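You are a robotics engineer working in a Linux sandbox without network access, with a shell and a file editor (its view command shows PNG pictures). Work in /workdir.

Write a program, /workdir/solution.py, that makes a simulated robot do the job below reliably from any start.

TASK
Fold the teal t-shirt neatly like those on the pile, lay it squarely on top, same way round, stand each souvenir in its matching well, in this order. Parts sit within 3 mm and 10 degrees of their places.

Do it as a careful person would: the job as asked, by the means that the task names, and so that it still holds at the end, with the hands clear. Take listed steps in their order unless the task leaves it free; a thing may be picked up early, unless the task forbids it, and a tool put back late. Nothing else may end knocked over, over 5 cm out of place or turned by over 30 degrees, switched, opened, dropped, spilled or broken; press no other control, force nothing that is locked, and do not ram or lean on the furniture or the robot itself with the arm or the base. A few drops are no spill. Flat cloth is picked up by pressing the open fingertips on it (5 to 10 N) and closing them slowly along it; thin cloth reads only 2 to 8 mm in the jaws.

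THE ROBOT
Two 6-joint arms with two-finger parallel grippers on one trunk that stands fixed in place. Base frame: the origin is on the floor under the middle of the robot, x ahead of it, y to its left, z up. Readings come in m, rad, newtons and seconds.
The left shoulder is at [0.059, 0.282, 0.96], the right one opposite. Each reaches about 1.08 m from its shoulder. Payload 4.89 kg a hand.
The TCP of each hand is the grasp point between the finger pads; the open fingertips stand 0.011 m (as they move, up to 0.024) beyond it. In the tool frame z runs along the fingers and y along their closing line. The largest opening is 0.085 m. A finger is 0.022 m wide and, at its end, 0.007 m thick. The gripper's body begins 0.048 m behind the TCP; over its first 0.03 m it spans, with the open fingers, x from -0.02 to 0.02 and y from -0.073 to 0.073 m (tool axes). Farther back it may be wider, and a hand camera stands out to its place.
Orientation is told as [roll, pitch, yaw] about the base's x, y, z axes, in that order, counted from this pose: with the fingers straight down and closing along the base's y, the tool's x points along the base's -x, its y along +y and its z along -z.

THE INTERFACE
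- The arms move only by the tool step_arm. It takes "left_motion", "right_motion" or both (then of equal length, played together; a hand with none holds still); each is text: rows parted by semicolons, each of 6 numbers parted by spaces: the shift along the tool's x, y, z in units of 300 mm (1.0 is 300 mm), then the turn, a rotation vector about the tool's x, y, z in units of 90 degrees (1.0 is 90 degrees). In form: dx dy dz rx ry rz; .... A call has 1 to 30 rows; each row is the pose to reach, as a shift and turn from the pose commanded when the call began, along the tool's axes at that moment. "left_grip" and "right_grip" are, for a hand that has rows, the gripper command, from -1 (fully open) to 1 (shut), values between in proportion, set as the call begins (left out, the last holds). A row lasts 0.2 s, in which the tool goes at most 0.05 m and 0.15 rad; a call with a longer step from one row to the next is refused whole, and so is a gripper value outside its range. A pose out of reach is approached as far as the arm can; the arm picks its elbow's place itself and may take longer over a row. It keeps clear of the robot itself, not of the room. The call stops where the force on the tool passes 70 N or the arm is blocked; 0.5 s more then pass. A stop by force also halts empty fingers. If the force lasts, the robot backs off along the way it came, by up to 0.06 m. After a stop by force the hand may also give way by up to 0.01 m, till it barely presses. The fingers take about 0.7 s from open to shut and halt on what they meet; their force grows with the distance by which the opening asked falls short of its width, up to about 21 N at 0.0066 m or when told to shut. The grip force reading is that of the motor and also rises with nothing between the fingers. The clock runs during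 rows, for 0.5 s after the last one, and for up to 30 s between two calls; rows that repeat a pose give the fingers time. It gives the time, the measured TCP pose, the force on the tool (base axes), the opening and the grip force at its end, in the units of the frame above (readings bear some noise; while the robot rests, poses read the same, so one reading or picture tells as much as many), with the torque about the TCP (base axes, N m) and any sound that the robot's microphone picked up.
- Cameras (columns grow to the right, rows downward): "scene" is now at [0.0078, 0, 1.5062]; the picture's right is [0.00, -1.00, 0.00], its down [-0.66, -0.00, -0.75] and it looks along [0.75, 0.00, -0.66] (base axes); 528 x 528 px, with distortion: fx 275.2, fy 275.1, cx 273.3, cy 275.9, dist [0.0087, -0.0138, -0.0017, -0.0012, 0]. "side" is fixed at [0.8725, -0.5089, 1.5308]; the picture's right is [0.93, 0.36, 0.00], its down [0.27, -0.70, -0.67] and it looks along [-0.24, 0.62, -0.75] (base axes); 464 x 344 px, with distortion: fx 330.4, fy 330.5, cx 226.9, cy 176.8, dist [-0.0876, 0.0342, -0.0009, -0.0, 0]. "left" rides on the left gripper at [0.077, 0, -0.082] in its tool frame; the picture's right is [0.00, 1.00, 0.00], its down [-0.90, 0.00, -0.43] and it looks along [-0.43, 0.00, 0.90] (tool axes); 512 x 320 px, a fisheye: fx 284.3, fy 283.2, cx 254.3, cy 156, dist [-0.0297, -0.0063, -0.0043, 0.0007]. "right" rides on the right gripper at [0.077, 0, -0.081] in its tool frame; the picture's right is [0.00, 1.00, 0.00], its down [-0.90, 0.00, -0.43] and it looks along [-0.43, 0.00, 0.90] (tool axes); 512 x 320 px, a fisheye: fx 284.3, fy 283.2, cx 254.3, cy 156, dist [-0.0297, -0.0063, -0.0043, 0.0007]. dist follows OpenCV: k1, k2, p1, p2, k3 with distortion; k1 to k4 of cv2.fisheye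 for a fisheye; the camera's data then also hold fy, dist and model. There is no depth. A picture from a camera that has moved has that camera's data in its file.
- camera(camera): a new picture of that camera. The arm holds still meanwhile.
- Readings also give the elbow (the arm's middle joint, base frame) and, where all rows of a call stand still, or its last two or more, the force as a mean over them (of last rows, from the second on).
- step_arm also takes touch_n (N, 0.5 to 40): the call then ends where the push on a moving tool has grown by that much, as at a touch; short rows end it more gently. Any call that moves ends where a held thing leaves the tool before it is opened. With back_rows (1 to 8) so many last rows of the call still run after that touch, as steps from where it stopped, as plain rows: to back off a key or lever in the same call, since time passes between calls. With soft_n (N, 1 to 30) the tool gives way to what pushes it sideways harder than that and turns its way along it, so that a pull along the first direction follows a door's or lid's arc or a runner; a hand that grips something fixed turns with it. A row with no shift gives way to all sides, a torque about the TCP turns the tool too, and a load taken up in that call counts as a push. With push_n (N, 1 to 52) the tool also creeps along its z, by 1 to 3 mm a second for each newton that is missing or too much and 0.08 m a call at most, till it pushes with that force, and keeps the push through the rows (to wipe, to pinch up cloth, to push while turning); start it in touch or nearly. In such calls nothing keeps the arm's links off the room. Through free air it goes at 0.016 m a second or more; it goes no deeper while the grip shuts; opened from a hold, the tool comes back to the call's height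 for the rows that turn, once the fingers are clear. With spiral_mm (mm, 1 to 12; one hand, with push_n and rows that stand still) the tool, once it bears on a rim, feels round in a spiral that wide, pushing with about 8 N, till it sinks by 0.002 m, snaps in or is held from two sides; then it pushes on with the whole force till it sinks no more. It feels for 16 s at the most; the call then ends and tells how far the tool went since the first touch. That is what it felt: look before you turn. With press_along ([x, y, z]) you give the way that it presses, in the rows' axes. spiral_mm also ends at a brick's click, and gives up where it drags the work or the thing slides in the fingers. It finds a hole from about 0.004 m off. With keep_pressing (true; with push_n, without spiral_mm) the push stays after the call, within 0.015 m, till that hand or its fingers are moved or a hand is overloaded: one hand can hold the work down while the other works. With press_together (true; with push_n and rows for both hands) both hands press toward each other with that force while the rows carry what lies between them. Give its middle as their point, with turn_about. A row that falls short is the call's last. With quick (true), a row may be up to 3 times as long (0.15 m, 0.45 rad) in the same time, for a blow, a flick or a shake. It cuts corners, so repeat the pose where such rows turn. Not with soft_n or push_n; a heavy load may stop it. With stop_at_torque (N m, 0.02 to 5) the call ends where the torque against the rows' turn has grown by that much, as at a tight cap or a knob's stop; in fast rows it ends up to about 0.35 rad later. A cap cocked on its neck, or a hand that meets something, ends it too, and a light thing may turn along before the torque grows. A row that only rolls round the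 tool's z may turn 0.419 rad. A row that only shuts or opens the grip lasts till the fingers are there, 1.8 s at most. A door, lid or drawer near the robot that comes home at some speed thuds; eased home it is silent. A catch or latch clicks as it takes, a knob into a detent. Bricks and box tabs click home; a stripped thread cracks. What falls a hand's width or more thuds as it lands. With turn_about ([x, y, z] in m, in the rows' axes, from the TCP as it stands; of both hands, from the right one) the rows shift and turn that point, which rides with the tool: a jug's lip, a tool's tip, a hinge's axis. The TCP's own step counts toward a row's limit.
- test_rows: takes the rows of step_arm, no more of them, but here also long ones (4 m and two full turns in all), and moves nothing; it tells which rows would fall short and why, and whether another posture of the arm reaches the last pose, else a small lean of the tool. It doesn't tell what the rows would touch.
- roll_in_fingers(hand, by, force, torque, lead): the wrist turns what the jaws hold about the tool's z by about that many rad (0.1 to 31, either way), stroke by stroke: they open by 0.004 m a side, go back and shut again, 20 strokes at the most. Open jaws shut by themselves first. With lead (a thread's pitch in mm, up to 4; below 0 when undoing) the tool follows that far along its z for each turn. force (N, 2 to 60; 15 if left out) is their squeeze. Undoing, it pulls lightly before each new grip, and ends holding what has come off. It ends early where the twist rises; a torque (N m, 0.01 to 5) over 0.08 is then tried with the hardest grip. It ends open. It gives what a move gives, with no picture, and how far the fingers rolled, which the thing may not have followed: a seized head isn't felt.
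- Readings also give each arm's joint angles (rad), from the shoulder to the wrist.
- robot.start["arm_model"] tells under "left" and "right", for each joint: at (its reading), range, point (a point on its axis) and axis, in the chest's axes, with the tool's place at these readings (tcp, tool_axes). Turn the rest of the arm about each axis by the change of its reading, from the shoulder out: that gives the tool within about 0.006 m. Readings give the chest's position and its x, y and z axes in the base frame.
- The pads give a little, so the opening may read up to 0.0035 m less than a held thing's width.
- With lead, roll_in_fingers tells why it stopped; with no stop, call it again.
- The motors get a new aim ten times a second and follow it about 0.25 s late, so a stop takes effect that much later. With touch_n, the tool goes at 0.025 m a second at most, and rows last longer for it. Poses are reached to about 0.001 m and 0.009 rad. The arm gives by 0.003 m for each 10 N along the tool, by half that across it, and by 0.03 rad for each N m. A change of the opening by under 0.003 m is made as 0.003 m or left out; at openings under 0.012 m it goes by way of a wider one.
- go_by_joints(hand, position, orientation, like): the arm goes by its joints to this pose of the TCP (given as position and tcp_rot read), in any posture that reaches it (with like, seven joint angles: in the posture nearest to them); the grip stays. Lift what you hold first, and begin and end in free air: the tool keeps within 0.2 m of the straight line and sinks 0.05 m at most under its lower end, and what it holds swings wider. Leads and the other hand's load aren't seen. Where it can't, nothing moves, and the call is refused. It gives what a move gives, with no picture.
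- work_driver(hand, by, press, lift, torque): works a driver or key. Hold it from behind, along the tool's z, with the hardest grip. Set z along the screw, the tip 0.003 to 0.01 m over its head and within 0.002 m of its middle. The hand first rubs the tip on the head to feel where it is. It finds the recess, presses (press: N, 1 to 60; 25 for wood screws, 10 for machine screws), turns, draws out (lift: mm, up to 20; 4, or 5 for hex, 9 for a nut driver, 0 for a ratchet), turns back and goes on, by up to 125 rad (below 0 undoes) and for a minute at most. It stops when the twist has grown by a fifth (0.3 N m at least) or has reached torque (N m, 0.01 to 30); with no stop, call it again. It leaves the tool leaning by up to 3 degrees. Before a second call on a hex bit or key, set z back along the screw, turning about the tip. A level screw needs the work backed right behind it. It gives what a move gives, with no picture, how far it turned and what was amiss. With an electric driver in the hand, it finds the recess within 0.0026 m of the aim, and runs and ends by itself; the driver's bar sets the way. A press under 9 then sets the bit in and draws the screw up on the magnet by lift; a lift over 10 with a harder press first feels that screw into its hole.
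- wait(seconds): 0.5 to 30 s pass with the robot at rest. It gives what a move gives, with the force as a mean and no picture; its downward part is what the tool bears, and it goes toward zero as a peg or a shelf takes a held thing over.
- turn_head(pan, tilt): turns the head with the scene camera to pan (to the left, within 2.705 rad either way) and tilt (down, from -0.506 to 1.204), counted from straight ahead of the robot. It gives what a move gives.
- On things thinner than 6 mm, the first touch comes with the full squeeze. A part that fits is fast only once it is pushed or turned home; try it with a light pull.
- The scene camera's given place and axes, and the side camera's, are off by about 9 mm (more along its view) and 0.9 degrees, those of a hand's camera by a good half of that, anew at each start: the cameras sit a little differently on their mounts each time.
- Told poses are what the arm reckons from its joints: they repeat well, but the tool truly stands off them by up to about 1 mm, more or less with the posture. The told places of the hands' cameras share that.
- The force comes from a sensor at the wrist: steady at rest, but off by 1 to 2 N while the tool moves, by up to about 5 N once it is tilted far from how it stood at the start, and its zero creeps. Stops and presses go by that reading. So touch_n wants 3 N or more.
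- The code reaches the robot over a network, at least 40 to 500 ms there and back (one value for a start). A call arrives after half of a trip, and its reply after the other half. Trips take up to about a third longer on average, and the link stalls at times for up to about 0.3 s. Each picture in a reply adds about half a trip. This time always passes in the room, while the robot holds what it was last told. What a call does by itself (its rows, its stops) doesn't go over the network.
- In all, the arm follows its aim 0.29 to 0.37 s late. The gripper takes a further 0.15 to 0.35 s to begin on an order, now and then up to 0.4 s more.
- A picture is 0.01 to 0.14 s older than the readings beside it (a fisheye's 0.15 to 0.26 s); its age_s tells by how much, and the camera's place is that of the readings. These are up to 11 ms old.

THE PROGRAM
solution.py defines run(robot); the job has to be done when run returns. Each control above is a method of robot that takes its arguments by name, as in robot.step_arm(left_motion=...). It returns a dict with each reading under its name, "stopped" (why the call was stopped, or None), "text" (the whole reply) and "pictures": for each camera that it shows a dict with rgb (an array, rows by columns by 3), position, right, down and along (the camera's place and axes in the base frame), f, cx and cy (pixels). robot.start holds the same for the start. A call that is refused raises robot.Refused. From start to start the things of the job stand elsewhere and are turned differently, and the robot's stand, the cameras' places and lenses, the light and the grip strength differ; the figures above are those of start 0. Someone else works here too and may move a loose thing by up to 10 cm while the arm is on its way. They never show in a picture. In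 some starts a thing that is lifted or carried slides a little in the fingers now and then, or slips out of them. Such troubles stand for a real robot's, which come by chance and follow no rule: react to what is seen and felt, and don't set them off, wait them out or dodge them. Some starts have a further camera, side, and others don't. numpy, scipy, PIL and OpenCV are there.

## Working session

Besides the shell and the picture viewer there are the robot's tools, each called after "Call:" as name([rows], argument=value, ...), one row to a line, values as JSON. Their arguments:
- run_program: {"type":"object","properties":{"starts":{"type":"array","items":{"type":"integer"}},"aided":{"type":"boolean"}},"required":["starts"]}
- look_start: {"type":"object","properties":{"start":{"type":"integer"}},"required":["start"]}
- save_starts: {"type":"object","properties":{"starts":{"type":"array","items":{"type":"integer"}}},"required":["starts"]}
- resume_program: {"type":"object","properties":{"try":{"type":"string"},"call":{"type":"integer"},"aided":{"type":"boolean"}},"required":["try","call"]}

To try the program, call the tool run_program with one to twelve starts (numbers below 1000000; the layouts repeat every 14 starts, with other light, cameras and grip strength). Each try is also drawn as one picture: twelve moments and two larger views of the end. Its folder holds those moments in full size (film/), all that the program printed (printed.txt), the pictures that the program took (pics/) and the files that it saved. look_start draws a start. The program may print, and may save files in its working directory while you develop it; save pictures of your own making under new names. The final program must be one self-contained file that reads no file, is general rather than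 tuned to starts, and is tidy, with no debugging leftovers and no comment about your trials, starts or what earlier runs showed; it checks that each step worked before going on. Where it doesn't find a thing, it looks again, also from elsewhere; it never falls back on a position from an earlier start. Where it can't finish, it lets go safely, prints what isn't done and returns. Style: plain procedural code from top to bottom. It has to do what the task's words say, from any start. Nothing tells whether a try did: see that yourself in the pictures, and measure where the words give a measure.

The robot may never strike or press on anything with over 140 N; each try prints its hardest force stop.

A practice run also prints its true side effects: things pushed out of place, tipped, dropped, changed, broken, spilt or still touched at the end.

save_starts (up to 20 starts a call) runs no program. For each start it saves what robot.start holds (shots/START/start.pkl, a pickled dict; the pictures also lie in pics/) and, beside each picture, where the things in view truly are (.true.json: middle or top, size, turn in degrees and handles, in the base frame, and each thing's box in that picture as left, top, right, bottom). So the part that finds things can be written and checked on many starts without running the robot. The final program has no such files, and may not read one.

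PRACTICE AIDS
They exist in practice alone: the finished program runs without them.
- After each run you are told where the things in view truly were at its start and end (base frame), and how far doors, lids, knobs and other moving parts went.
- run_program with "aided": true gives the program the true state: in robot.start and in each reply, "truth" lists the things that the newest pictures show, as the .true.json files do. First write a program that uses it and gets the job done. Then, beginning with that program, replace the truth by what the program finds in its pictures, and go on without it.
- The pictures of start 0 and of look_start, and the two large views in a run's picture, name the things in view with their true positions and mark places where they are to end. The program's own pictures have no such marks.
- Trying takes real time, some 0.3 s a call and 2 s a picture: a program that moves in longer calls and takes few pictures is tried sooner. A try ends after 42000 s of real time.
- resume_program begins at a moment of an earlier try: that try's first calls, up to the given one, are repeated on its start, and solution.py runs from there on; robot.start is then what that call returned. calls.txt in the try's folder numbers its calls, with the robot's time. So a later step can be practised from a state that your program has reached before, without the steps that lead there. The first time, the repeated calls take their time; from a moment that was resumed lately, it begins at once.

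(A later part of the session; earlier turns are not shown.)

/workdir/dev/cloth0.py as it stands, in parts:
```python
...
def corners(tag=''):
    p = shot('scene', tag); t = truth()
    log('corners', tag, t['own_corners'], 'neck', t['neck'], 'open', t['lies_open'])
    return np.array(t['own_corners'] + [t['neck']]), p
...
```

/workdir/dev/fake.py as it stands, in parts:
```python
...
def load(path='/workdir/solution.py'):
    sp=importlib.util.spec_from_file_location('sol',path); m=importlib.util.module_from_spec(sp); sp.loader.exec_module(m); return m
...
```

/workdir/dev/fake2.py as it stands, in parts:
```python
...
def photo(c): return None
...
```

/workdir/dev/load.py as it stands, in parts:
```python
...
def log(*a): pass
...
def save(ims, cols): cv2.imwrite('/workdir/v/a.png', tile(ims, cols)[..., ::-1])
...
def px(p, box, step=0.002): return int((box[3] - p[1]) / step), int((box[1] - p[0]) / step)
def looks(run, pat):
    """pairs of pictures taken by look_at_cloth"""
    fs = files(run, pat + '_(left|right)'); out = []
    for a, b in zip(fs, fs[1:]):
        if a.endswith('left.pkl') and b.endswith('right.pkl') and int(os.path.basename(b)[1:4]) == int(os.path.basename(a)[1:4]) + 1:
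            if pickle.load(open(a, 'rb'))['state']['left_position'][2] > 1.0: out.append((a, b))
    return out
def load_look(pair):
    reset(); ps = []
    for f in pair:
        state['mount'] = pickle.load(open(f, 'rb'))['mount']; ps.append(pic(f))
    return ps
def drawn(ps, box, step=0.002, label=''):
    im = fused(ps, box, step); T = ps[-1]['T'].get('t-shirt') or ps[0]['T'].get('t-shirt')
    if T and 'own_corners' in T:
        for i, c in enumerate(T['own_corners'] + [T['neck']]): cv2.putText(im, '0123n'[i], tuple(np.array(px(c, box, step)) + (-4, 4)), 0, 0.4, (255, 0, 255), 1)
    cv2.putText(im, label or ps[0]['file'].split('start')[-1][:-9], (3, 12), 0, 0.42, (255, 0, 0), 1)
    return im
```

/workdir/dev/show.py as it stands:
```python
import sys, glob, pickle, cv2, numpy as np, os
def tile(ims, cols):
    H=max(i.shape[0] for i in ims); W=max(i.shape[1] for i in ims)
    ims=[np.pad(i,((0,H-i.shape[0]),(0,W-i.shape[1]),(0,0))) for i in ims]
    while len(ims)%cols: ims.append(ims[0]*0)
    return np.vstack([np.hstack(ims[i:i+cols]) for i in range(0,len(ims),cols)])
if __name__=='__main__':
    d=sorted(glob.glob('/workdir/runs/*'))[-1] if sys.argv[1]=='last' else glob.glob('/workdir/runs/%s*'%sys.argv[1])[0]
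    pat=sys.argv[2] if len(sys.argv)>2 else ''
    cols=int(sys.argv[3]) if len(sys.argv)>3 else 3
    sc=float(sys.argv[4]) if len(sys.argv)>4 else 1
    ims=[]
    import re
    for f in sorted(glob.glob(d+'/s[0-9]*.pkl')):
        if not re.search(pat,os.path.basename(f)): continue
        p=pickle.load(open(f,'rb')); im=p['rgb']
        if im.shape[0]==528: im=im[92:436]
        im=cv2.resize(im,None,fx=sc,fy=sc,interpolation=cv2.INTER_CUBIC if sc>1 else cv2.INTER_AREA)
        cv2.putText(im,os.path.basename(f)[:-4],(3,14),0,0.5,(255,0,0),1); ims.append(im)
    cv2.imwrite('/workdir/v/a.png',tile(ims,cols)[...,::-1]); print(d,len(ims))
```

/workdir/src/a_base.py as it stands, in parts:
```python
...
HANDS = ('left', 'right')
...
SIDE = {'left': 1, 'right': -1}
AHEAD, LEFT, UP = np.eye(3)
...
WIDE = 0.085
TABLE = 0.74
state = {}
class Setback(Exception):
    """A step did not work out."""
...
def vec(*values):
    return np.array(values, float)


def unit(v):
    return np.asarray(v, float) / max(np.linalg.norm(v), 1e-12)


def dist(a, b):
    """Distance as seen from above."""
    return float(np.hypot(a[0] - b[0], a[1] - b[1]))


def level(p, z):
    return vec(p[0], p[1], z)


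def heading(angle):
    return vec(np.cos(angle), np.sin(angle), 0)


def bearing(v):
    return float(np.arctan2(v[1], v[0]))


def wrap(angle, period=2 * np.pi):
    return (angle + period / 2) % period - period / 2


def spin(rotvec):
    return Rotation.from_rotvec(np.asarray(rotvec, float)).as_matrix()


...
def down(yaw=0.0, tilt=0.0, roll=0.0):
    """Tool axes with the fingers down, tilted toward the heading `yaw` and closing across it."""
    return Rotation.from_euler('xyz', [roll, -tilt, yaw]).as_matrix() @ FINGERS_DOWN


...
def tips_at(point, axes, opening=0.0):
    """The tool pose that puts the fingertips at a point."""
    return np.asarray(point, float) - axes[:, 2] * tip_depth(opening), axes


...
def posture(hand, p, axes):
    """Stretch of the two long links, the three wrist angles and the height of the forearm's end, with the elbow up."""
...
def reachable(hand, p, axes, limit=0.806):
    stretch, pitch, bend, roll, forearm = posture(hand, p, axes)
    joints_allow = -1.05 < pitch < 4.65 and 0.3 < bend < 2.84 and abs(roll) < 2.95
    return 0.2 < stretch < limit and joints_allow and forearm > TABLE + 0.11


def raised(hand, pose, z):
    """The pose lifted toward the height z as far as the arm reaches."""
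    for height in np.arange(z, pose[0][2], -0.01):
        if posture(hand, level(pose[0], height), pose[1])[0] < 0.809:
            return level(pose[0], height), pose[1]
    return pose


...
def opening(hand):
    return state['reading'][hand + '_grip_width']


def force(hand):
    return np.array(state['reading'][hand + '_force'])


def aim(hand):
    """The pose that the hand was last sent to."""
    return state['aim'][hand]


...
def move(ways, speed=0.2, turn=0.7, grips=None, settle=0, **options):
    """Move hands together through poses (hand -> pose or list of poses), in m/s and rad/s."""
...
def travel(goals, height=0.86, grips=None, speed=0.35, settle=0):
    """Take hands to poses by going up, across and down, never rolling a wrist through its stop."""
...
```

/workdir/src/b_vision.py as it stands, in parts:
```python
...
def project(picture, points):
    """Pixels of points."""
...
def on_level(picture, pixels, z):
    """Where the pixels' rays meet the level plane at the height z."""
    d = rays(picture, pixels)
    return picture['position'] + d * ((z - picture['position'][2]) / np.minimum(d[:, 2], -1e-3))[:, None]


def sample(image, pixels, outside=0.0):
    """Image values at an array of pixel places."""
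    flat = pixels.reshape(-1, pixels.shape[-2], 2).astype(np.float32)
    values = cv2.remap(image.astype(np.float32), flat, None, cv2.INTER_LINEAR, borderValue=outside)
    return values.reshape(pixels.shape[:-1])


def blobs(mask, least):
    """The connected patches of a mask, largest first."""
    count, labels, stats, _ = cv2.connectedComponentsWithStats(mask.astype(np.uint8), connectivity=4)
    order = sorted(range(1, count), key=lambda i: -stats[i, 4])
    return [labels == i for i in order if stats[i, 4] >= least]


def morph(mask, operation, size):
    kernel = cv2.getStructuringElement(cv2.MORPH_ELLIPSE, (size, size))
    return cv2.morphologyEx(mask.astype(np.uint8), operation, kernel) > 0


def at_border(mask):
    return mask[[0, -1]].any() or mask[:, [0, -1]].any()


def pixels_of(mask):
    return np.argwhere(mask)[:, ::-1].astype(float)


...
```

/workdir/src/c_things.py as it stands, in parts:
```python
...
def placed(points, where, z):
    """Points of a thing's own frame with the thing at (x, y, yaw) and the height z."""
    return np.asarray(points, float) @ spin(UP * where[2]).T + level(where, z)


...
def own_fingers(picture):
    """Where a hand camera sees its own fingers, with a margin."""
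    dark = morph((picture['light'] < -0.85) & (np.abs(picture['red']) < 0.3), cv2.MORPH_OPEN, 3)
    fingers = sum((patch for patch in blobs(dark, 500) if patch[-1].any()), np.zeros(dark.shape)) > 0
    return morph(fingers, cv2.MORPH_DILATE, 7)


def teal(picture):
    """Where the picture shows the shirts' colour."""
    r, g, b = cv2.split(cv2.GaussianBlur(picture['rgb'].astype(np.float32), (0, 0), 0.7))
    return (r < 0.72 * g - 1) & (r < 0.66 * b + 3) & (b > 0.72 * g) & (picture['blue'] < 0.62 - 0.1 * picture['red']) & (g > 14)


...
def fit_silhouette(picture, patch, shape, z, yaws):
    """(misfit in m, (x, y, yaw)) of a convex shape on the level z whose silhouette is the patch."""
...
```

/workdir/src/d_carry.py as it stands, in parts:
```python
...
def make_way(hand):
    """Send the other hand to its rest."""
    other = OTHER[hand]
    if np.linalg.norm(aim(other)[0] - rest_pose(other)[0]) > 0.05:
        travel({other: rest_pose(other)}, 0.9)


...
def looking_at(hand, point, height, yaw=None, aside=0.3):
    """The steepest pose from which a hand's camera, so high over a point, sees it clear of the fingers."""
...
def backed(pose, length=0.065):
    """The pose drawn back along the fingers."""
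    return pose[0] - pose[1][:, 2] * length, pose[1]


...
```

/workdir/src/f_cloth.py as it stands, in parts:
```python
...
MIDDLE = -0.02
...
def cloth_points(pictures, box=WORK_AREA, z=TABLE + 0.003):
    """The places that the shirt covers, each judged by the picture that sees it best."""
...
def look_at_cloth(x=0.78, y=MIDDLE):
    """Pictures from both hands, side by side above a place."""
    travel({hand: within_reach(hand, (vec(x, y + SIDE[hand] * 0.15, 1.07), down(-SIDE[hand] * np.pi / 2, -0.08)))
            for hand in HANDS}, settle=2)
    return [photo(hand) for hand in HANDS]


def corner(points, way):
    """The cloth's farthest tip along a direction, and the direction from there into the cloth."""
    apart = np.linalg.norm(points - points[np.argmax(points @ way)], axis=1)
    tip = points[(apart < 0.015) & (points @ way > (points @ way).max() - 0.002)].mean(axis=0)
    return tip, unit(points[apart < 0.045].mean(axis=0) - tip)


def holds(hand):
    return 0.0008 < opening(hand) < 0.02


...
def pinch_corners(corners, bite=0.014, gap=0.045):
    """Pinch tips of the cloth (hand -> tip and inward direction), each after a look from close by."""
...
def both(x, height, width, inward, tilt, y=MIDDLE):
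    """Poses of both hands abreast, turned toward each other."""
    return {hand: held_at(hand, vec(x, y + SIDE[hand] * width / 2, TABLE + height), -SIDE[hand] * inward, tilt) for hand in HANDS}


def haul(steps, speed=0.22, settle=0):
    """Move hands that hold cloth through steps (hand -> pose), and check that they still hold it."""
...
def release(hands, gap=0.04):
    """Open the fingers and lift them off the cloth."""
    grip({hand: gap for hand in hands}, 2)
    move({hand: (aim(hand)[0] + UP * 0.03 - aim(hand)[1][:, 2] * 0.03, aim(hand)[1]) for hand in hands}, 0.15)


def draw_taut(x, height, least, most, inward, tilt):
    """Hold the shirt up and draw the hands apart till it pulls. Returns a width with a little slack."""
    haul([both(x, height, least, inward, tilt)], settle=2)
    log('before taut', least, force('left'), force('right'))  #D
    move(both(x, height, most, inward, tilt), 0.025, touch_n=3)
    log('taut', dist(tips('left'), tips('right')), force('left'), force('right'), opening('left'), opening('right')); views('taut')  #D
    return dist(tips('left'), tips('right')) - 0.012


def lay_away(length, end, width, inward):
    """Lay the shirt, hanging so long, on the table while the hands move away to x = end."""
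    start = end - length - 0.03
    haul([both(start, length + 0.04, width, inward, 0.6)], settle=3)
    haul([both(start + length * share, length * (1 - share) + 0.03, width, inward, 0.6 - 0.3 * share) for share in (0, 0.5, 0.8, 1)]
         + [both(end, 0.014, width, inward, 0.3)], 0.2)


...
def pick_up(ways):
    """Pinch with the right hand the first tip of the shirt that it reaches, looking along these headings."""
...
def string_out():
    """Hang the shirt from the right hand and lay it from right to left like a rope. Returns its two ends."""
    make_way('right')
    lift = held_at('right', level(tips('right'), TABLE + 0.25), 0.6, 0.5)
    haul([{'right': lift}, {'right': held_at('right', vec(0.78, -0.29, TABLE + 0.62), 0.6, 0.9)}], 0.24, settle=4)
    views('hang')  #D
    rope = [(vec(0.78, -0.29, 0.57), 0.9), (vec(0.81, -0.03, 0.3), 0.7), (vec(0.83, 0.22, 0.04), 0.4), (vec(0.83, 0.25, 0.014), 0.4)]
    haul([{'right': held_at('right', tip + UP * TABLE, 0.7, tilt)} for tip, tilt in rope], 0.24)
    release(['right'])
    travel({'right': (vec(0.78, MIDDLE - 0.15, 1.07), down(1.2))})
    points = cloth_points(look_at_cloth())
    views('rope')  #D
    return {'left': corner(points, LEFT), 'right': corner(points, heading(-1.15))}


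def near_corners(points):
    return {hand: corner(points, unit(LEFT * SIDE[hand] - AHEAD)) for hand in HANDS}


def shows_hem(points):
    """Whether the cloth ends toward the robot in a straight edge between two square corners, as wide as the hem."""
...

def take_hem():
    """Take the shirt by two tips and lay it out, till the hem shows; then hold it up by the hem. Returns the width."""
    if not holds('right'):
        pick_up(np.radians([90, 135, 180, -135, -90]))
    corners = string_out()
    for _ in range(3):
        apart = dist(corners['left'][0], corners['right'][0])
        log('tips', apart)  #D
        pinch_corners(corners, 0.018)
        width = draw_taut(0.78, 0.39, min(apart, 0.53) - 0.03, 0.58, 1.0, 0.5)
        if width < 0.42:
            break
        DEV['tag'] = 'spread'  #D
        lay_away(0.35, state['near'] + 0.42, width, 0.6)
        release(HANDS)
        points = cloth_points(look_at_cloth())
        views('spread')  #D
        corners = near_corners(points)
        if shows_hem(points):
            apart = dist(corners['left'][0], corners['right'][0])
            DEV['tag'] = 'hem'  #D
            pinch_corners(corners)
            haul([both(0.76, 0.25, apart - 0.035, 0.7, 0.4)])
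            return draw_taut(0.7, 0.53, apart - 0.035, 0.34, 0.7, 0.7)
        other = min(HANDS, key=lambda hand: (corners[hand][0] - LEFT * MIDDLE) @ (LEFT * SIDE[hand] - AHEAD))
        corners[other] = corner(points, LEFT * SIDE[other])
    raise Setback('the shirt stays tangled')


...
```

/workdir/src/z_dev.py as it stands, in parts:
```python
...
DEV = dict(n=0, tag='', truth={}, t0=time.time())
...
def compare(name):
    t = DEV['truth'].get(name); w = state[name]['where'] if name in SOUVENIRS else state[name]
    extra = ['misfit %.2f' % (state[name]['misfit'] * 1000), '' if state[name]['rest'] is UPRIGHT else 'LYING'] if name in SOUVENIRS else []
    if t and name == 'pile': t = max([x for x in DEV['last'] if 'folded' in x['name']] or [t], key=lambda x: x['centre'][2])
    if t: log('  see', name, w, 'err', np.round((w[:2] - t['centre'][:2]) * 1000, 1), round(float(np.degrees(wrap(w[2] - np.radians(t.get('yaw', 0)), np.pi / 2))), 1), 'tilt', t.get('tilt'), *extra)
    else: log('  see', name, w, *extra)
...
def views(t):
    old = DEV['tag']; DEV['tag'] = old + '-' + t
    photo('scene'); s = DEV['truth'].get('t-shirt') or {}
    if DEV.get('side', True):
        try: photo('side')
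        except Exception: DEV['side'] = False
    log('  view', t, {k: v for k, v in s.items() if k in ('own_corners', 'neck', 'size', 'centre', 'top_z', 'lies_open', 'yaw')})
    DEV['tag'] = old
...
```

View /workdir/v/b.png

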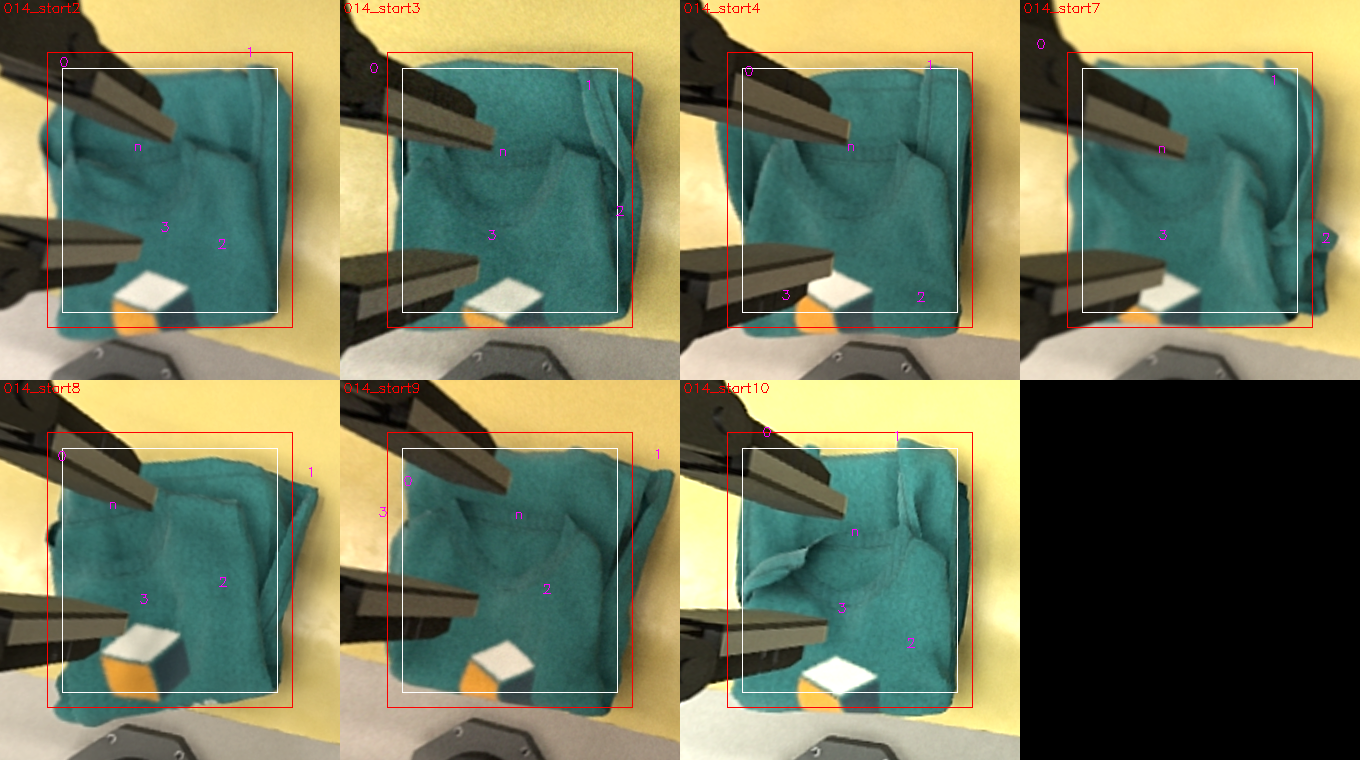

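View /workdir/v/a.png

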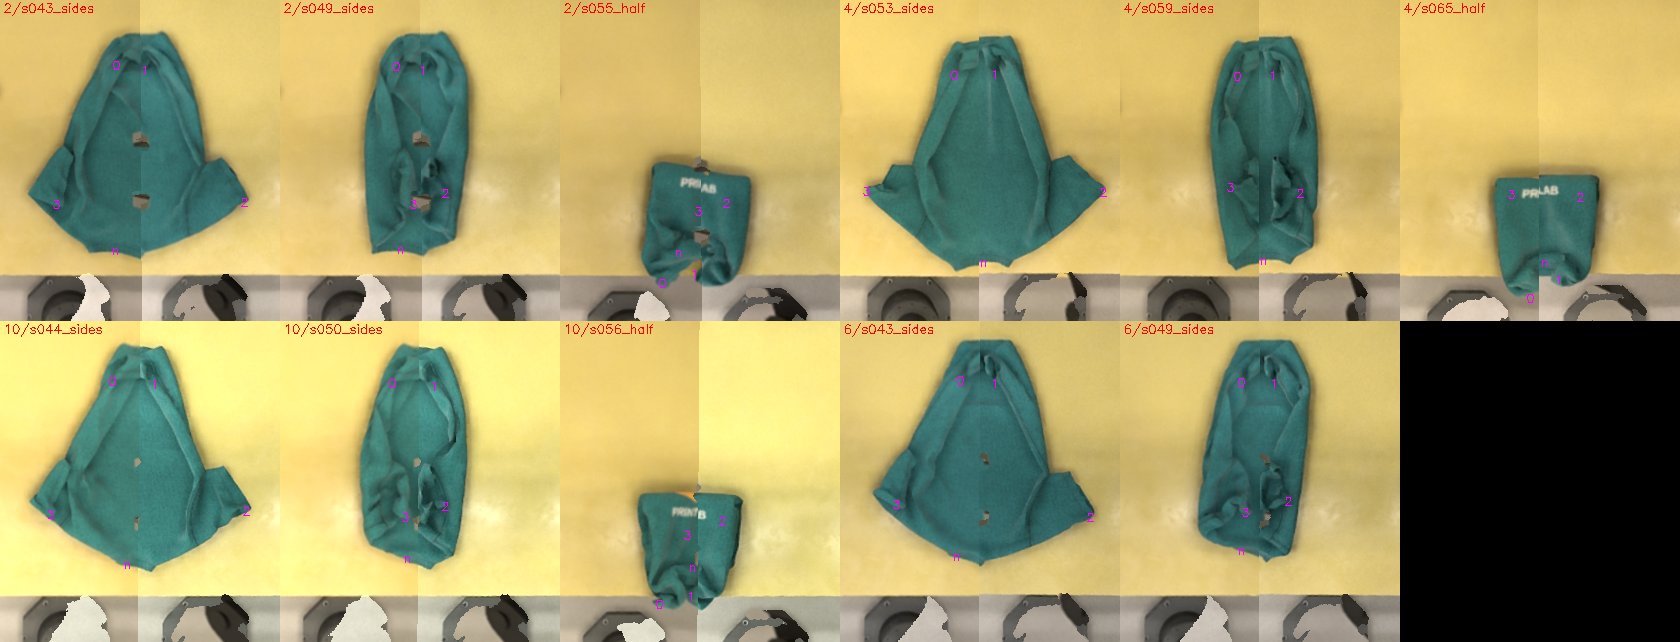

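```bash
cd /workdir && cat > dev/t26.py <<'EOF'
exec(open('/workdir/dev/load.py').read())
def shows_print(pictures, corners):
    left, right = (tip for tip, _ in corners.values())
    across = unit(left - right)
    aside, inward = np.mgrid[-0.08:0.08:0.002, 0.19:0.33:0.002][..., None]
    places = level((left + right) / 2, TABLE + 0.004) + aside * across + inward * np.cross(across, UP)
    out=[]
    for picture in pictures:
        pixels = project(picture, places)
        red = sample(picture['rgb'][..., 0], pixels)
        white = (red > 2.2 * np.median(red) + 20) & (sample(picture['blue'], pixels) > 0.2)
        out.append((round(float(white.mean()),4), round(float((white&(sample(own_fingers(picture), pixels)<0.5)).mean()),4),round(float(sample(own_fingers(picture), pixels).mean()),3)))
    return out
for k in range(12):
    for pat in ('spread',):
        for pair in looks('014_start%d'%k,pat):
            ps=load_look(pair); P=cloth_points(ps); c=near_corners(P)
            print(k,pat,shows_hem(P),shows_print(ps,c))
    for pair in looks('014_start%d'%k,'sides|flat')[:1]:
        ps=load_look(pair); c={'left':(vec(0.66,0.14,0),0),'right':(vec(0.66,-0.18,0),0)}
        print('     neg',shows_print(ps,c))
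EOF
python3 dev/t26.py; python3 - <<'EOF'
import json,glob
for k in range(14):
    T={}
    for f in glob.glob('/workdir/shots/%d/pics/*.true.json'%k):
        d=json.load(open(f)); d=d if isinstance(d,list) else d.get('things',d)
        for t in d:
            if 'folded' in t['name']: T[t['name']]=(t['centre'],t.get('yaw'))
    print(k,list(T.values())[:1])
EOF
```

```text
0 spread True [(0.0838, 0.0821, 0.11), (0.0641, 0.0641, 0.094)]
     neg [(0.0, 0.0, 0.108), (0.0, 0.0, 0.108)]
1 spread True [(0.065, 0.065, 0.076), (0.068, 0.068, 0.042)]
2 spread True [(0.055, 0.0541, 0.436), (0.0689, 0.0677, 0.149)]
     neg [(0.0, 0.0, 0.129), (0.0, 0.0, 0.131)]
3 spread True [(0.0432, 0.0416, 0.345), (0.0704, 0.0704, 0.086)]
     neg [(0.0, 0.0, 0.183), (0.0, 0.0, 0.126)]
4 spread True [(0.0709, 0.0709, 0.248), (0.0689, 0.0673, 0.12)]
     neg [(0.0, 0.0, 0.083), (0.0, 0.0, 0.093)]
5 spread True [(0.0827, 0.0827, 0.075), (0.0712, 0.0695, 0.23)]
     neg [(0.0, 0.0, 0.136), (0.0, 0.0, 0.256)]
6 spread True [(0.0755, 0.0748, 0.137), (0.053, 0.0511, 0.288)]
     neg [(0.0, 0.0, 0.091), (0.0, 0.0, 0.178)]
7 spread True [(0.0634, 0.0618, 0.285), (0.0695, 0.0671, 0.177)]
     neg [(0.0, 0.0, 0.232), (0.0, 0.0, 0.173)]
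8 spread True [(0.0573, 0.0563, 0.32), (0.077, 0.0766, 0.067)]
     neg [(0.0, 0.0, 0.099), (0.0, 0.0, 0.107)]
9 spread True [(0.0234, 0.0232, 0.226), (0.0248, 0.0227, 0.241)]
     neg [(0.0, 0.0, 0.198), (0.0, 0.0, 0.205)]
10 spread True [(0.0211, 0.0209, 0.239), (0.0296, 0.0279, 0.167)]
     neg [(0.0, 0.0, 0.105), (0.0, 0.0, 0.118)]
11 spread True [(0.072, 0.072, 0.217), (0.0632, 0.0632, 0.168)]
     neg [(0.0, 0.0, 0.265), (0.0, 0.0, 0.112)]
0 []
1 []
2 []
3 []
4 []
5 []
6 []
7 []
8 [([0.758, -0.528, 0.75], -80.0)]
9 [([0.854, -0.488, 0.771], -58.0)]
10 []
11 [([0.812, -0.707, 0.771], -77.0)]
12 []
13 []
```

```bash
cd /workdir && for d in runs/01[0-4]_start*; do l=$(grep -m1 'see pile' $d/log.txt 2>/dev/null); [ -n "$l" ] && echo "$d $l" | cut -c1-110; done | sort -t_ -k2 | awk '{print $1,$5,$6,$7}' | column -c 200; grep -h -A3 'shove ' runs/012_start{1,5}/log.txt | cut -c1-150 | head -40
```

```text
[17.9|54] shove 3 0.0593 -0.1978 [0.0, 0.0, 0.0, 0.0] left [0.1002, -0.0822, -0.1002, 0.0822]
[23.2|69] shoved [1.2, 4.7, 3.2]
[27.6|82] pile fit 0.0021 [0.7403, -0.6951, -0.2533] 0.181099995970726 False
[27.6|82]   see pile [0.7402, -0.6951, -0.2536] err [-3.8, -0.1] 0.5 tilt 0
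[27.6|82] shove 3 0.0322 0.0144 [0.0, 0.0, 0.0, 0.0] left [0.0996, -0.0322, -0.0996, 0.0322]
[33.0|95] shoved [0.3, 3.8, -0.5]
[37.6|107] pile fit 0.0019 [0.7318, -0.7171, -0.2751] 0.18029999732971191 False
[37.6|107]   see pile [0.7318, -0.7171, -0.2753] err [-3.2, -0.1] 0.2 tilt 0
[37.6|107] shove 0 0.0906 0.0361 [0.0, 0.0, 0.0, 0.0088] left [0.1026, -0.0088, -0.1026, 0.0088]
[43.4|124] shoved [1.2, 1.1, -0.2]
[47.5|136] pile fit 0.0017 [0.8091, -0.7311, -0.1996] 0.17980000376701355 False
[47.5|136]   see pile [0.8091, -0.7311, -0.2] err [-2.9, -0.1] -0.5 tilt 0
[47.5|136] shove 3 0.0136 -0.0392 [0.0122, 0.0, 0.0, 0.0088] left [0.0241, -0.0136, -0.0241, 0.0136]
[52.9|149] shoved [0.8, 3.8, 0.1]
[57.3|162] pile fit 0.0019 [0.8038, -0.7448, -0.2588] 0.17800000309944153 False
[57.3|162]   see pile [0.8038, -0.7448, -0.2589] err [-3.2, -0.8] 0.2 tilt 0
[57.3|162] shove 0 0.0261 0.0198 [0.0122, 0.0, 0.0, 0.0079] left [0.0261, 0.001, -0.0261, -0.001]
[62.7|175] shoved [0.7, 1.2, -0.3]
[66.8|188] pile fit 0.0018 [0.8298, -0.7462, -0.2026] 0.18170000612735748 False
[66.8|188]   see pile [0.8298, -0.7462, -0.2031] err [-3.2, -0.2] -0.6 tilt 0
--
[15.3|49] shove 3 0.1084 -0.0093 [0.0, 0.0, 0.0, 0.0] left [0.0741, -0.1204, -0.0741, 0.1204]
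[20.8|62] shoved [0.1, 0.6, 0.6]
[24.5|71] pile fit 0.0021 [0.7787, -0.7514, 0.2593] 0.1565999984741211 False
[24.5|71]   see pile [0.7788, -0.7514, 0.2598] err [-3.2, -1.4] -0.1 tilt 0
[24.5|71] shove 3 0.0218 0.0372 [0.0, 0.0, 0.0, 0.0098] left [0.076, -0.0218, -0.076, 0.0218]
[28.8|82] shoved [0.2, 0.6, 0.6]
[32.5|91] pile fit 0.002 [0.7802, -0.7737, 0.2511] 0.155799999833107 False
[32.5|91]   see pile [0.7802, -0.7737, 0.2513] err [-3.8, -1.7] -0.6 tilt 0
[32.5|91] shove 0 0.0691 0.0457 [0.0, 0.0, 0.0, 0.0097] left [0.0811, 0.0, -0.0811, -0.0]
[37.0|102] shoved [0.4, 0.4, 0.1]
[40.6|110] pile fit 0.002 [0.8314, -0.7531, 0.3417] 0.155799999833107 False
[40.6|110]   see pile [0.8315, -0.7531, 0.3442] err [-3.5, -2.1] -0.3 tilt 0
[40.6|110] shove 0 0.0261 -0.0472 [0.0142, 0.0, 0.0, 0.0097] left [0.0261, -0.0047, -0.0261, 0.0047]
[44.9|121] shoved [-0.2, 0.0, 0.5]
[48.7|130] pile fit 0.0019 [0.8531, -0.739, 0.3515] 0.15559999644756317 False
[48.7|130]   see pile [0.8532, -0.7391, 0.3545] err [-3.8, -2.1] -0.7 tilt 0
[48.7|130] shove 3 0.0118 -0.0575 [0.0152, 0.0, 0.0, 0.0097] left [0.0012, -0.0118, -0.0012, 0.0118]
[53.0|141] shoved [-0.4, 0.1, 0.8]
[56.6|150] pile fit 0.002 [0.8561, -0.7516, 0.3008] 0.15690000355243683 Falsebash: column: command not found
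```

```bash
cd /workdir && for d in runs/01[0-4]_start*; do l=$(grep -m1 'see pile' $d/log.txt 2>/dev/null); [ -n "$l" ] && echo "$d $l" | cut -c1-110; done | awk '{print $1,$5,$6,$7}'; grep -h 'folded' runs/0*/printed.txt | head -3; ls runs/ | sed 's/_start.*//' | uniq | tr '\n' ' '
```

```text
runs/012_start0 [0.8869, -0.5071, -0.5749]
runs/012_start1 [0.8293, -0.6132, -0.2392]
runs/012_start11 [0.8094, -0.707, 0.2147]
runs/012_start13 [0.8584, -0.6039, -0.3998]
runs/012_start2 [0.8467, -0.6144, 0.4446]
runs/012_start3 [0.784, -0.6144, 0.1481]
runs/012_start4 [0.8565, -0.5754, 0.1249]
runs/012_start5 [0.8578, -0.6384, 0.297]
runs/012_start6 [0.8344, -0.5206, -0.4687]
runs/012_start9 [0.8538, -0.4912, 0.5539]
runs/013_start11 [0.8094, -0.7075, 0.2172]
runs/013_start2 [0.8472, -0.6137, 0.4443]
runs/014_start10 [0.873, -0.6197, 0.2122]
runs/014_start11 [0.8095, -0.7074, 0.214]
runs/014_start2 [0.8467, -0.6138, 0.4458]
runs/014_start3 [0.7809, -0.6165, 0.1497]
runs/014_start4 [0.8559, -0.5759, 0.119]
runs/014_start5 [0.8575, -0.6384, 0.2954]
runs/014_start7 [0.7495, -0.7371, 0.1715]
runs/014_start8 [0.7478, -0.5318, 0.1843]
runs/014_start9 [0.8538, -0.4914, 0.5537]
[{'name': 'teal t-shirt', 'centre': [0.85, -0.216, 0.766], 'corners': [[0.79, -0.079, 0.748], [0.743, -0.288, 0.745], [0.899, -0.341, 0.77], [0.948, -0.147, 0.743]], 'top_z': 0.82, 'own_corners': [[0.805, -0.255, 0.746], [0.815, -0.202, 0.742], [0.87, -0.245, 0.741], [0.803, -0.078, 0.747]], 'lies_open': 0.2, 'neck': [0.876, -0.167, 0.742]}, {'name': 'souvenir stand', 'centre': [0.823, 0.086, 0.747], 'size': [0.096, 0.144, 0.014], 'yaw': -4.0, 'tilt': 0, 'foot_top_z': [0.74, 0.754]}, {'name': 'white souvenir pawn', 'centre': [0.82, 0.266, 0.762], 'size': [0.028, 0.028, 0.044], 'yaw': 59.0, 'tilt': 0, 'foot_top_z':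 [0.74, 0.784]}, {'name': 'yellow souvenir cube', 'centre': [0.883, 0.304, 0.752], 'size': [0.025, 0.025, 0.025], 'yaw': 54.0, 'tilt': 0, 'foot_top_z': [0.74, 0.765]}, {'name': 'red souvenir house', 'centre': [0.711, 0.308, 0.758], 'size': [0.036, 0.024, 0.036], 'yaw': -83.0, 'tilt': 0, 'foot_top_z': [0.74, 0.776]}, {'name': 'purple souvenir tower', 'centre': [0.64, 0.168, 0.767], 'size': [0.016, 0.016, 0.054], 'yaw': 102.0, 'tilt': 0, 'foot_top_z': [0.74, 0.794]}, {'name': 'orange souvenir vase', 'centre': [0.636, 0.23, 0.763], 'size': [0.026, 0.026, 0.046], 'yaw': 82.0, 'tilt': 0, 'foot_top_z': [0.74, 0.786]}, {'name': 'folded teal t-shirt', 'centre': [0.745, -0.529, 0.771], 'size': [0.215, 0.244, 0.021], 'yaw': -77.0, 'tilt': 0, 'foot_top_z': [0.761, 0.781]}, {'name': 'folded teal t-shirt', 'centre': [0.758, -0.528, 0.75], 'size': [0.215, 0.244, 0.021], 'yaw': -80.0, 'tilt': 0, 'foot_top_z': [0.738, 0.762]}]
002 003 004 005 006 007 008 009 010 011 012 013 014 
```

```bash
cd /workdir && cat > src/e_pile.py <<'EOF'


# ---------------------------------------------------------------- the pile

# A folded shirt from its fold to its collar and across. The pile's yaw is the way that the collars point.
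FOLDED, PILE_TOP = (0.244, 0.215), TABLE + 0.041
FOLDED_OUTLINE = ((0.108, 0), (0.108, 0.087), (0.083, 0.102), (0, 0.103), (-0.102, 0.092), (-0.112, 0))


def find_pile(picture):
    """The pile's (x, y, yaw) or None, and whether all of it is in view. The print shows on top, toward the fold."""
    cloth, top = teal(picture), state['top']
    cloth[cloth] = on_level(picture, pixels_of(cloth), TABLE + 0.015)[:, 1] < state['border']
    shape = [(x, side * y, z) for x, y in FOLDED_OUTLINE for side in (-1, 1) for z in (0.02, top - TABLE - 0.01)]
    along, across = np.mgrid[-0.08:0.08:0.003, -0.07:0.07:0.003]
    for patch in blobs(morph(cloth, cv2.MORPH_OPEN, 5), 2500)[:3]:
        misfit, where = fit_silhouette(picture, patch, shape, TABLE, np.arange(8) * np.pi / 4)
        printed = 1 - sample(cloth, project(picture, placed(np.stack([along, across, 0 * along], -1), where, top - 0.01)))
        log('pile fit', misfit, vec(*where), printed.mean(), at_border(patch))  #D
        if 'home' in state and misfit < (0.0055 if top == PILE_TOP else 0.02):
            yaw = state['pile'][2] + wrap(where[2] - state['pile'][2], np.pi / 2)
        elif misfit < 0.0055 and printed.mean() > 0.05:
            quarters = np.round(bearing([(printed * along).sum(), (printed * across).sum()]) / (np.pi / 2))
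            yaw = wrap(where[2] + (quarters + 2) * np.pi / 2)
        else:
            continue
        return vec(*fit_silhouette(picture, patch, shape, TABLE, [yaw])[1]), not at_border(patch)
    return None, False


def look_at_pile():
    """Measure the pile from above its last known place, or else look for it along the table."""
    make_way('right')
    for place in (state.get('pile', (0.82, -0.6)), (0.75, -0.7), (0.8, -0.35), (0.9, -0.6)):
        for _ in range(3):
            view = looking_at('right', level(place, state['top']), 0.4, aside=0.38)
            travel({'right': view}, 0.95, {'right': WIDE}, settle=2)
            where, whole = find_pile(photo('right'))
            if where is None:
                break
            state['pile'] = where
            compare('pile')  #D
            if whole and dist(where, place) < 0.07:
                return where
            place = where
    raise Setback('cannot find the pile')


def plan_shove(goal, face):
    """A push on one side of the pile along an arc toward the goal: where it ends, the tool's poses and the opening.

    Two open fingertips bear on the lowest shirt, off the middle by as much as the arc's slant and turn ask for.
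    """
    here, half = state['pile'], FOLDED[face % 2] / 2 - 0.011
    turn, way = wrap(goal[2] - here[2]), here[2] + face * np.pi / 2
    off = wrap(bearing(goal - here) - way - turn / 2)
    slant = np.clip(off, -0.45, 0.45)
    length = max(dist(here, goal) * np.cos(off - slant) / np.sinc(turn / 2 / np.pi), 0.2 * abs(turn), 0.005)
    aside = -half * np.tan(slant) - 0.0077 * turn / length
    middles = np.cumsum([level(here, TABLE + 0.005)]
                        + [heading(way + slant + turn * (k + 0.5) / 6) * length / 6 for k in range(6)], axis=0)
    for (gap, roll), lean, flip in product(((WIDE, 0), (0.06, 0.15), (0.06, -0.15), (0.035, 0.3), (0.035, -0.3)),
                                           (0.45, 0.35, 0.25), (0, np.pi)):
        poses = []
        for k, back in [(0, 0.03)] + [(k, 0) for k in range(7)]:
            ahead = heading(way + turn * k / 6)
            tip = (middles[k] - ahead * (half + back + 0.011 * np.cos(lean))
                   + np.cross(UP, ahead) * np.clip(aside, gap / 2 - 0.098, 0.098 - gap / 2)
                   + UP * (0.011 * np.sin(lean) + abs(roll) * (gap / 2 + 0.004)))
            poses.append(tips_at(tip, spin(ahead * roll) @ down(bearing(ahead) + flip, lean * np.cos(flip)), gap))
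        rolls = [posture('right', *pose)[3] for pose in poses]
        if all(reachable('right', p + UP * 0.03, axes) for p, axes in poses) and np.ptp(rolls) < 3:
            return vec(*middles[-1][:2], here[2] + turn), poses, gap
    return None


def shove_pile(goal):
    """Push the pile toward (x, y, yaw) by the side that gets it nearest, and measure it again."""
    plans = [plan for plan in (plan_shove(goal, face) for face in range(4)) if plan]
    plan = min(plans, key=lambda plan: dist(plan[0], goal), default=None)
    if plan is None or dist(plan[0], goal) > dist(state['pile'], goal) + 0.3 * abs(wrap(goal[2] - state['pile'][2])):
        raise Setback('cannot reach the pile')
    end, poses, gap = plan
    log('shove', state['pile'], 'goal', goal, 'end', end, 'gap', gap)  #D
    travel({'right': poses[0]}, 0.87, {'right': gap})
    if move({'right': poses[1:]}, 0.1, 0.4):
        state['pile'] = end
    log('shoved', force('right'))  #D
    move({'right': backed(aim('right'), 0.03)})
    look_at_pile()
    log('shove error', state['pile'] - end, [(t['centre'], t['yaw']) for t in DEV['last'] if 'folded' in t['name']])  #D


def return_pile():
    """Push the pile back to where it was."""
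    for _ in range(7):
        if dist(state['pile'], state['home']) < 0.02 and abs(wrap(state['pile'][2] - state['home'][2])) < 0.17:
            return
        shove_pile(state['home'])
    raise Setback('the pile is not back in its place')
EOF
python3 - <<'EOF'
import re
p='/workdir/src/f_cloth.py'; s=open(p).read()
a=s.index('def take_hem():'); 
s=s[:a]+'''def shows_print(pictures, corners):
    """Whether the shirt, spread out with its hem at these corners, lies face up."""
    left, right = (tip for tip, _ in corners.values())
    across = unit(left - right)
    aside, inward = np.mgrid[-0.08:0.08:0.002, 0.19:0.33:0.002][..., None]
    places = level((left + right) / 2, TABLE + 0.004) + aside * across + inward * np.cross(across, UP)
    for picture in pictures:
        pixels = project(picture, places)
        red = sample(picture['rgb'][..., 0], pixels)
        if np.mean((red > 2.2 * np.median(red) + 20) & (sample(picture['blue'], pixels) > 0.2)) > 0.006:
            return True
    return False


def take_hem(side):
    """Lift the shirt by its tip on this side, lay it out by two tips till its hem shows, and hold it up by the hem.

    Returns how far apart the hands are.
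    """
    pick_up(side * np.radians([90, 135, 180, -135, -90]))
    corners = string_out()
    for _ in range(3):
        apart = dist(corners['left'][0], corners['right'][0])
        log('tips', apart)  #D
        pinch_corners(corners, 0.018)
        width = draw_taut(0.78, 0.39, min(apart, 0.53) - 0.03, 0.58, 1.0, 0.5)
        if width < 0.42:
            break
        DEV['tag'] = 'spread'  #D
        lay_away(0.35, state['near'] + 0.42, width, 0.6)
        release(HANDS)
        pictures = look_at_cloth()
        points = cloth_points(pictures)
        corners = near_corners(points)
        if shows_hem(points):
            if not shows_print(pictures, corners):
                raise Setback('the shirt lies the wrong way up')
            apart = dist(corners['left'][0], corners['right'][0])
            DEV['tag'] = 'hem'  #D
            pinch_corners(corners)
            haul([both(0.76, 0.25, apart - 0.035, 0.7, 0.4)])
            return draw_taut(0.7, 0.53, apart - 0.035, 0.34, 0.7, 0.7)
        other = min(HANDS, key=lambda hand: (corners[hand][0] - LEFT * MIDDLE) @ (LEFT * SIDE[hand] - AHEAD))
        corners[other] = corner(points, LEFT * SIDE[other])
    raise Setback('the shirt stays tangled')


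def put_down():
    """Lower whatever the hands hold onto the middle of the table and let go."""
    hands = [hand for hand in HANDS if holds(hand)]
    steps = [both(0.8, height, 0.26, 0.6, 0.6) for height in (0.35, 0.05)]
    if hands:
        move({hand: [raised(hand, aim(hand), TABLE + 0.35)] + [step[hand] for step in steps] for hand in hands})
    release(HANDS)
'''
s=s.replace("    views('hang')  #D\n","").replace("    views('rope')  #D\n","").replace("; views('taut')  #D","  #D")
open(p,'w').write(s)
EOF
cat > dev/t27.py <<'EOF'
exec(open('/workdir/dev/load.py').read())
box=(0.48,1.12,-0.34,0.3); ims=[]
def shirt_frame(points):
    far = np.percentile(points[:, 0], 99)
    rows = [points[np.abs(points[:, 0] - far + back) < 0.004] for back in np.arange(0.03, 0.2, 0.02)]
    hem = np.median([(row[:, 0].mean(), (row[:, 1].min() + row[:, 1].max()) / 2, 0) for row in rows if len(row)], axis=0)
    peaks=[corner(points, heading(np.pi - side*0.26))[0] for side in (1,-1)]
    return hem, peaks, far
for k in range(12):
    for pair in looks('014_start%d'%k,'sides|flat')[:1]:
        ps=load_look(pair); P=cloth_points(ps); im=drawn(ps,box); hem,peaks,far=shirt_frame(P); T=ps[1]['T']['t-shirt']
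        neck=np.mean(peaks,axis=0); print(k,hem,'apart',round(dist(*peaks),3),'neck err',neck[:2]-T['neck'][:2])
        for q in peaks+[hem]: cv2.circle(im,px(q,box),2,(255,0,0),-1)
        cv2.line(im,px(neck,box),px(neck+(hem-neck)*1.3,box),(255,255,255),1); ims.append(im)
save(ims,4)
EOF
python3 dev/t27.py
```

```text
0 [ 0.961 -0.023  0.   ] apart 0.11 neck err [-0.0053  0.001 ]
2 [ 0.931 -0.017  0.   ] apart 0.101 neck err [-0.0043 -0.001 ]
3 [ 0.937 -0.012  0.   ] apart 0.093 neck err [-0.0023 -0.001 ]
4 [ 0.921 -0.026  0.   ] apart 0.103 neck err [-0.0073  0.002 ]
5 [ 0.961 -0.02   0.   ] apart 0.094 neck err [-0.0009 -0.0075]
6 [ 0.961 -0.03   0.   ] apart 0.004 neck err [-0.0137 -0.049 ]
7 [ 0.963 -0.018  0.   ] apart 0.063 neck err [ 0.0018 -0.0168]
8 [ 0.933 -0.016  0.   ] apart 0.095 neck err [-0.0031 -0.0022]
9 [ 0.961 -0.017  0.   ] apart 0.095 neck err [-0.0003 -0.002 ]
10 [ 0.947 -0.014  0.   ] apart 0.054 neck err [-0.0034 -0.0217]
11 [ 0.949 -0.011  0.   ] apart 0.005 neck err [-0.0132 -0.0466]
```

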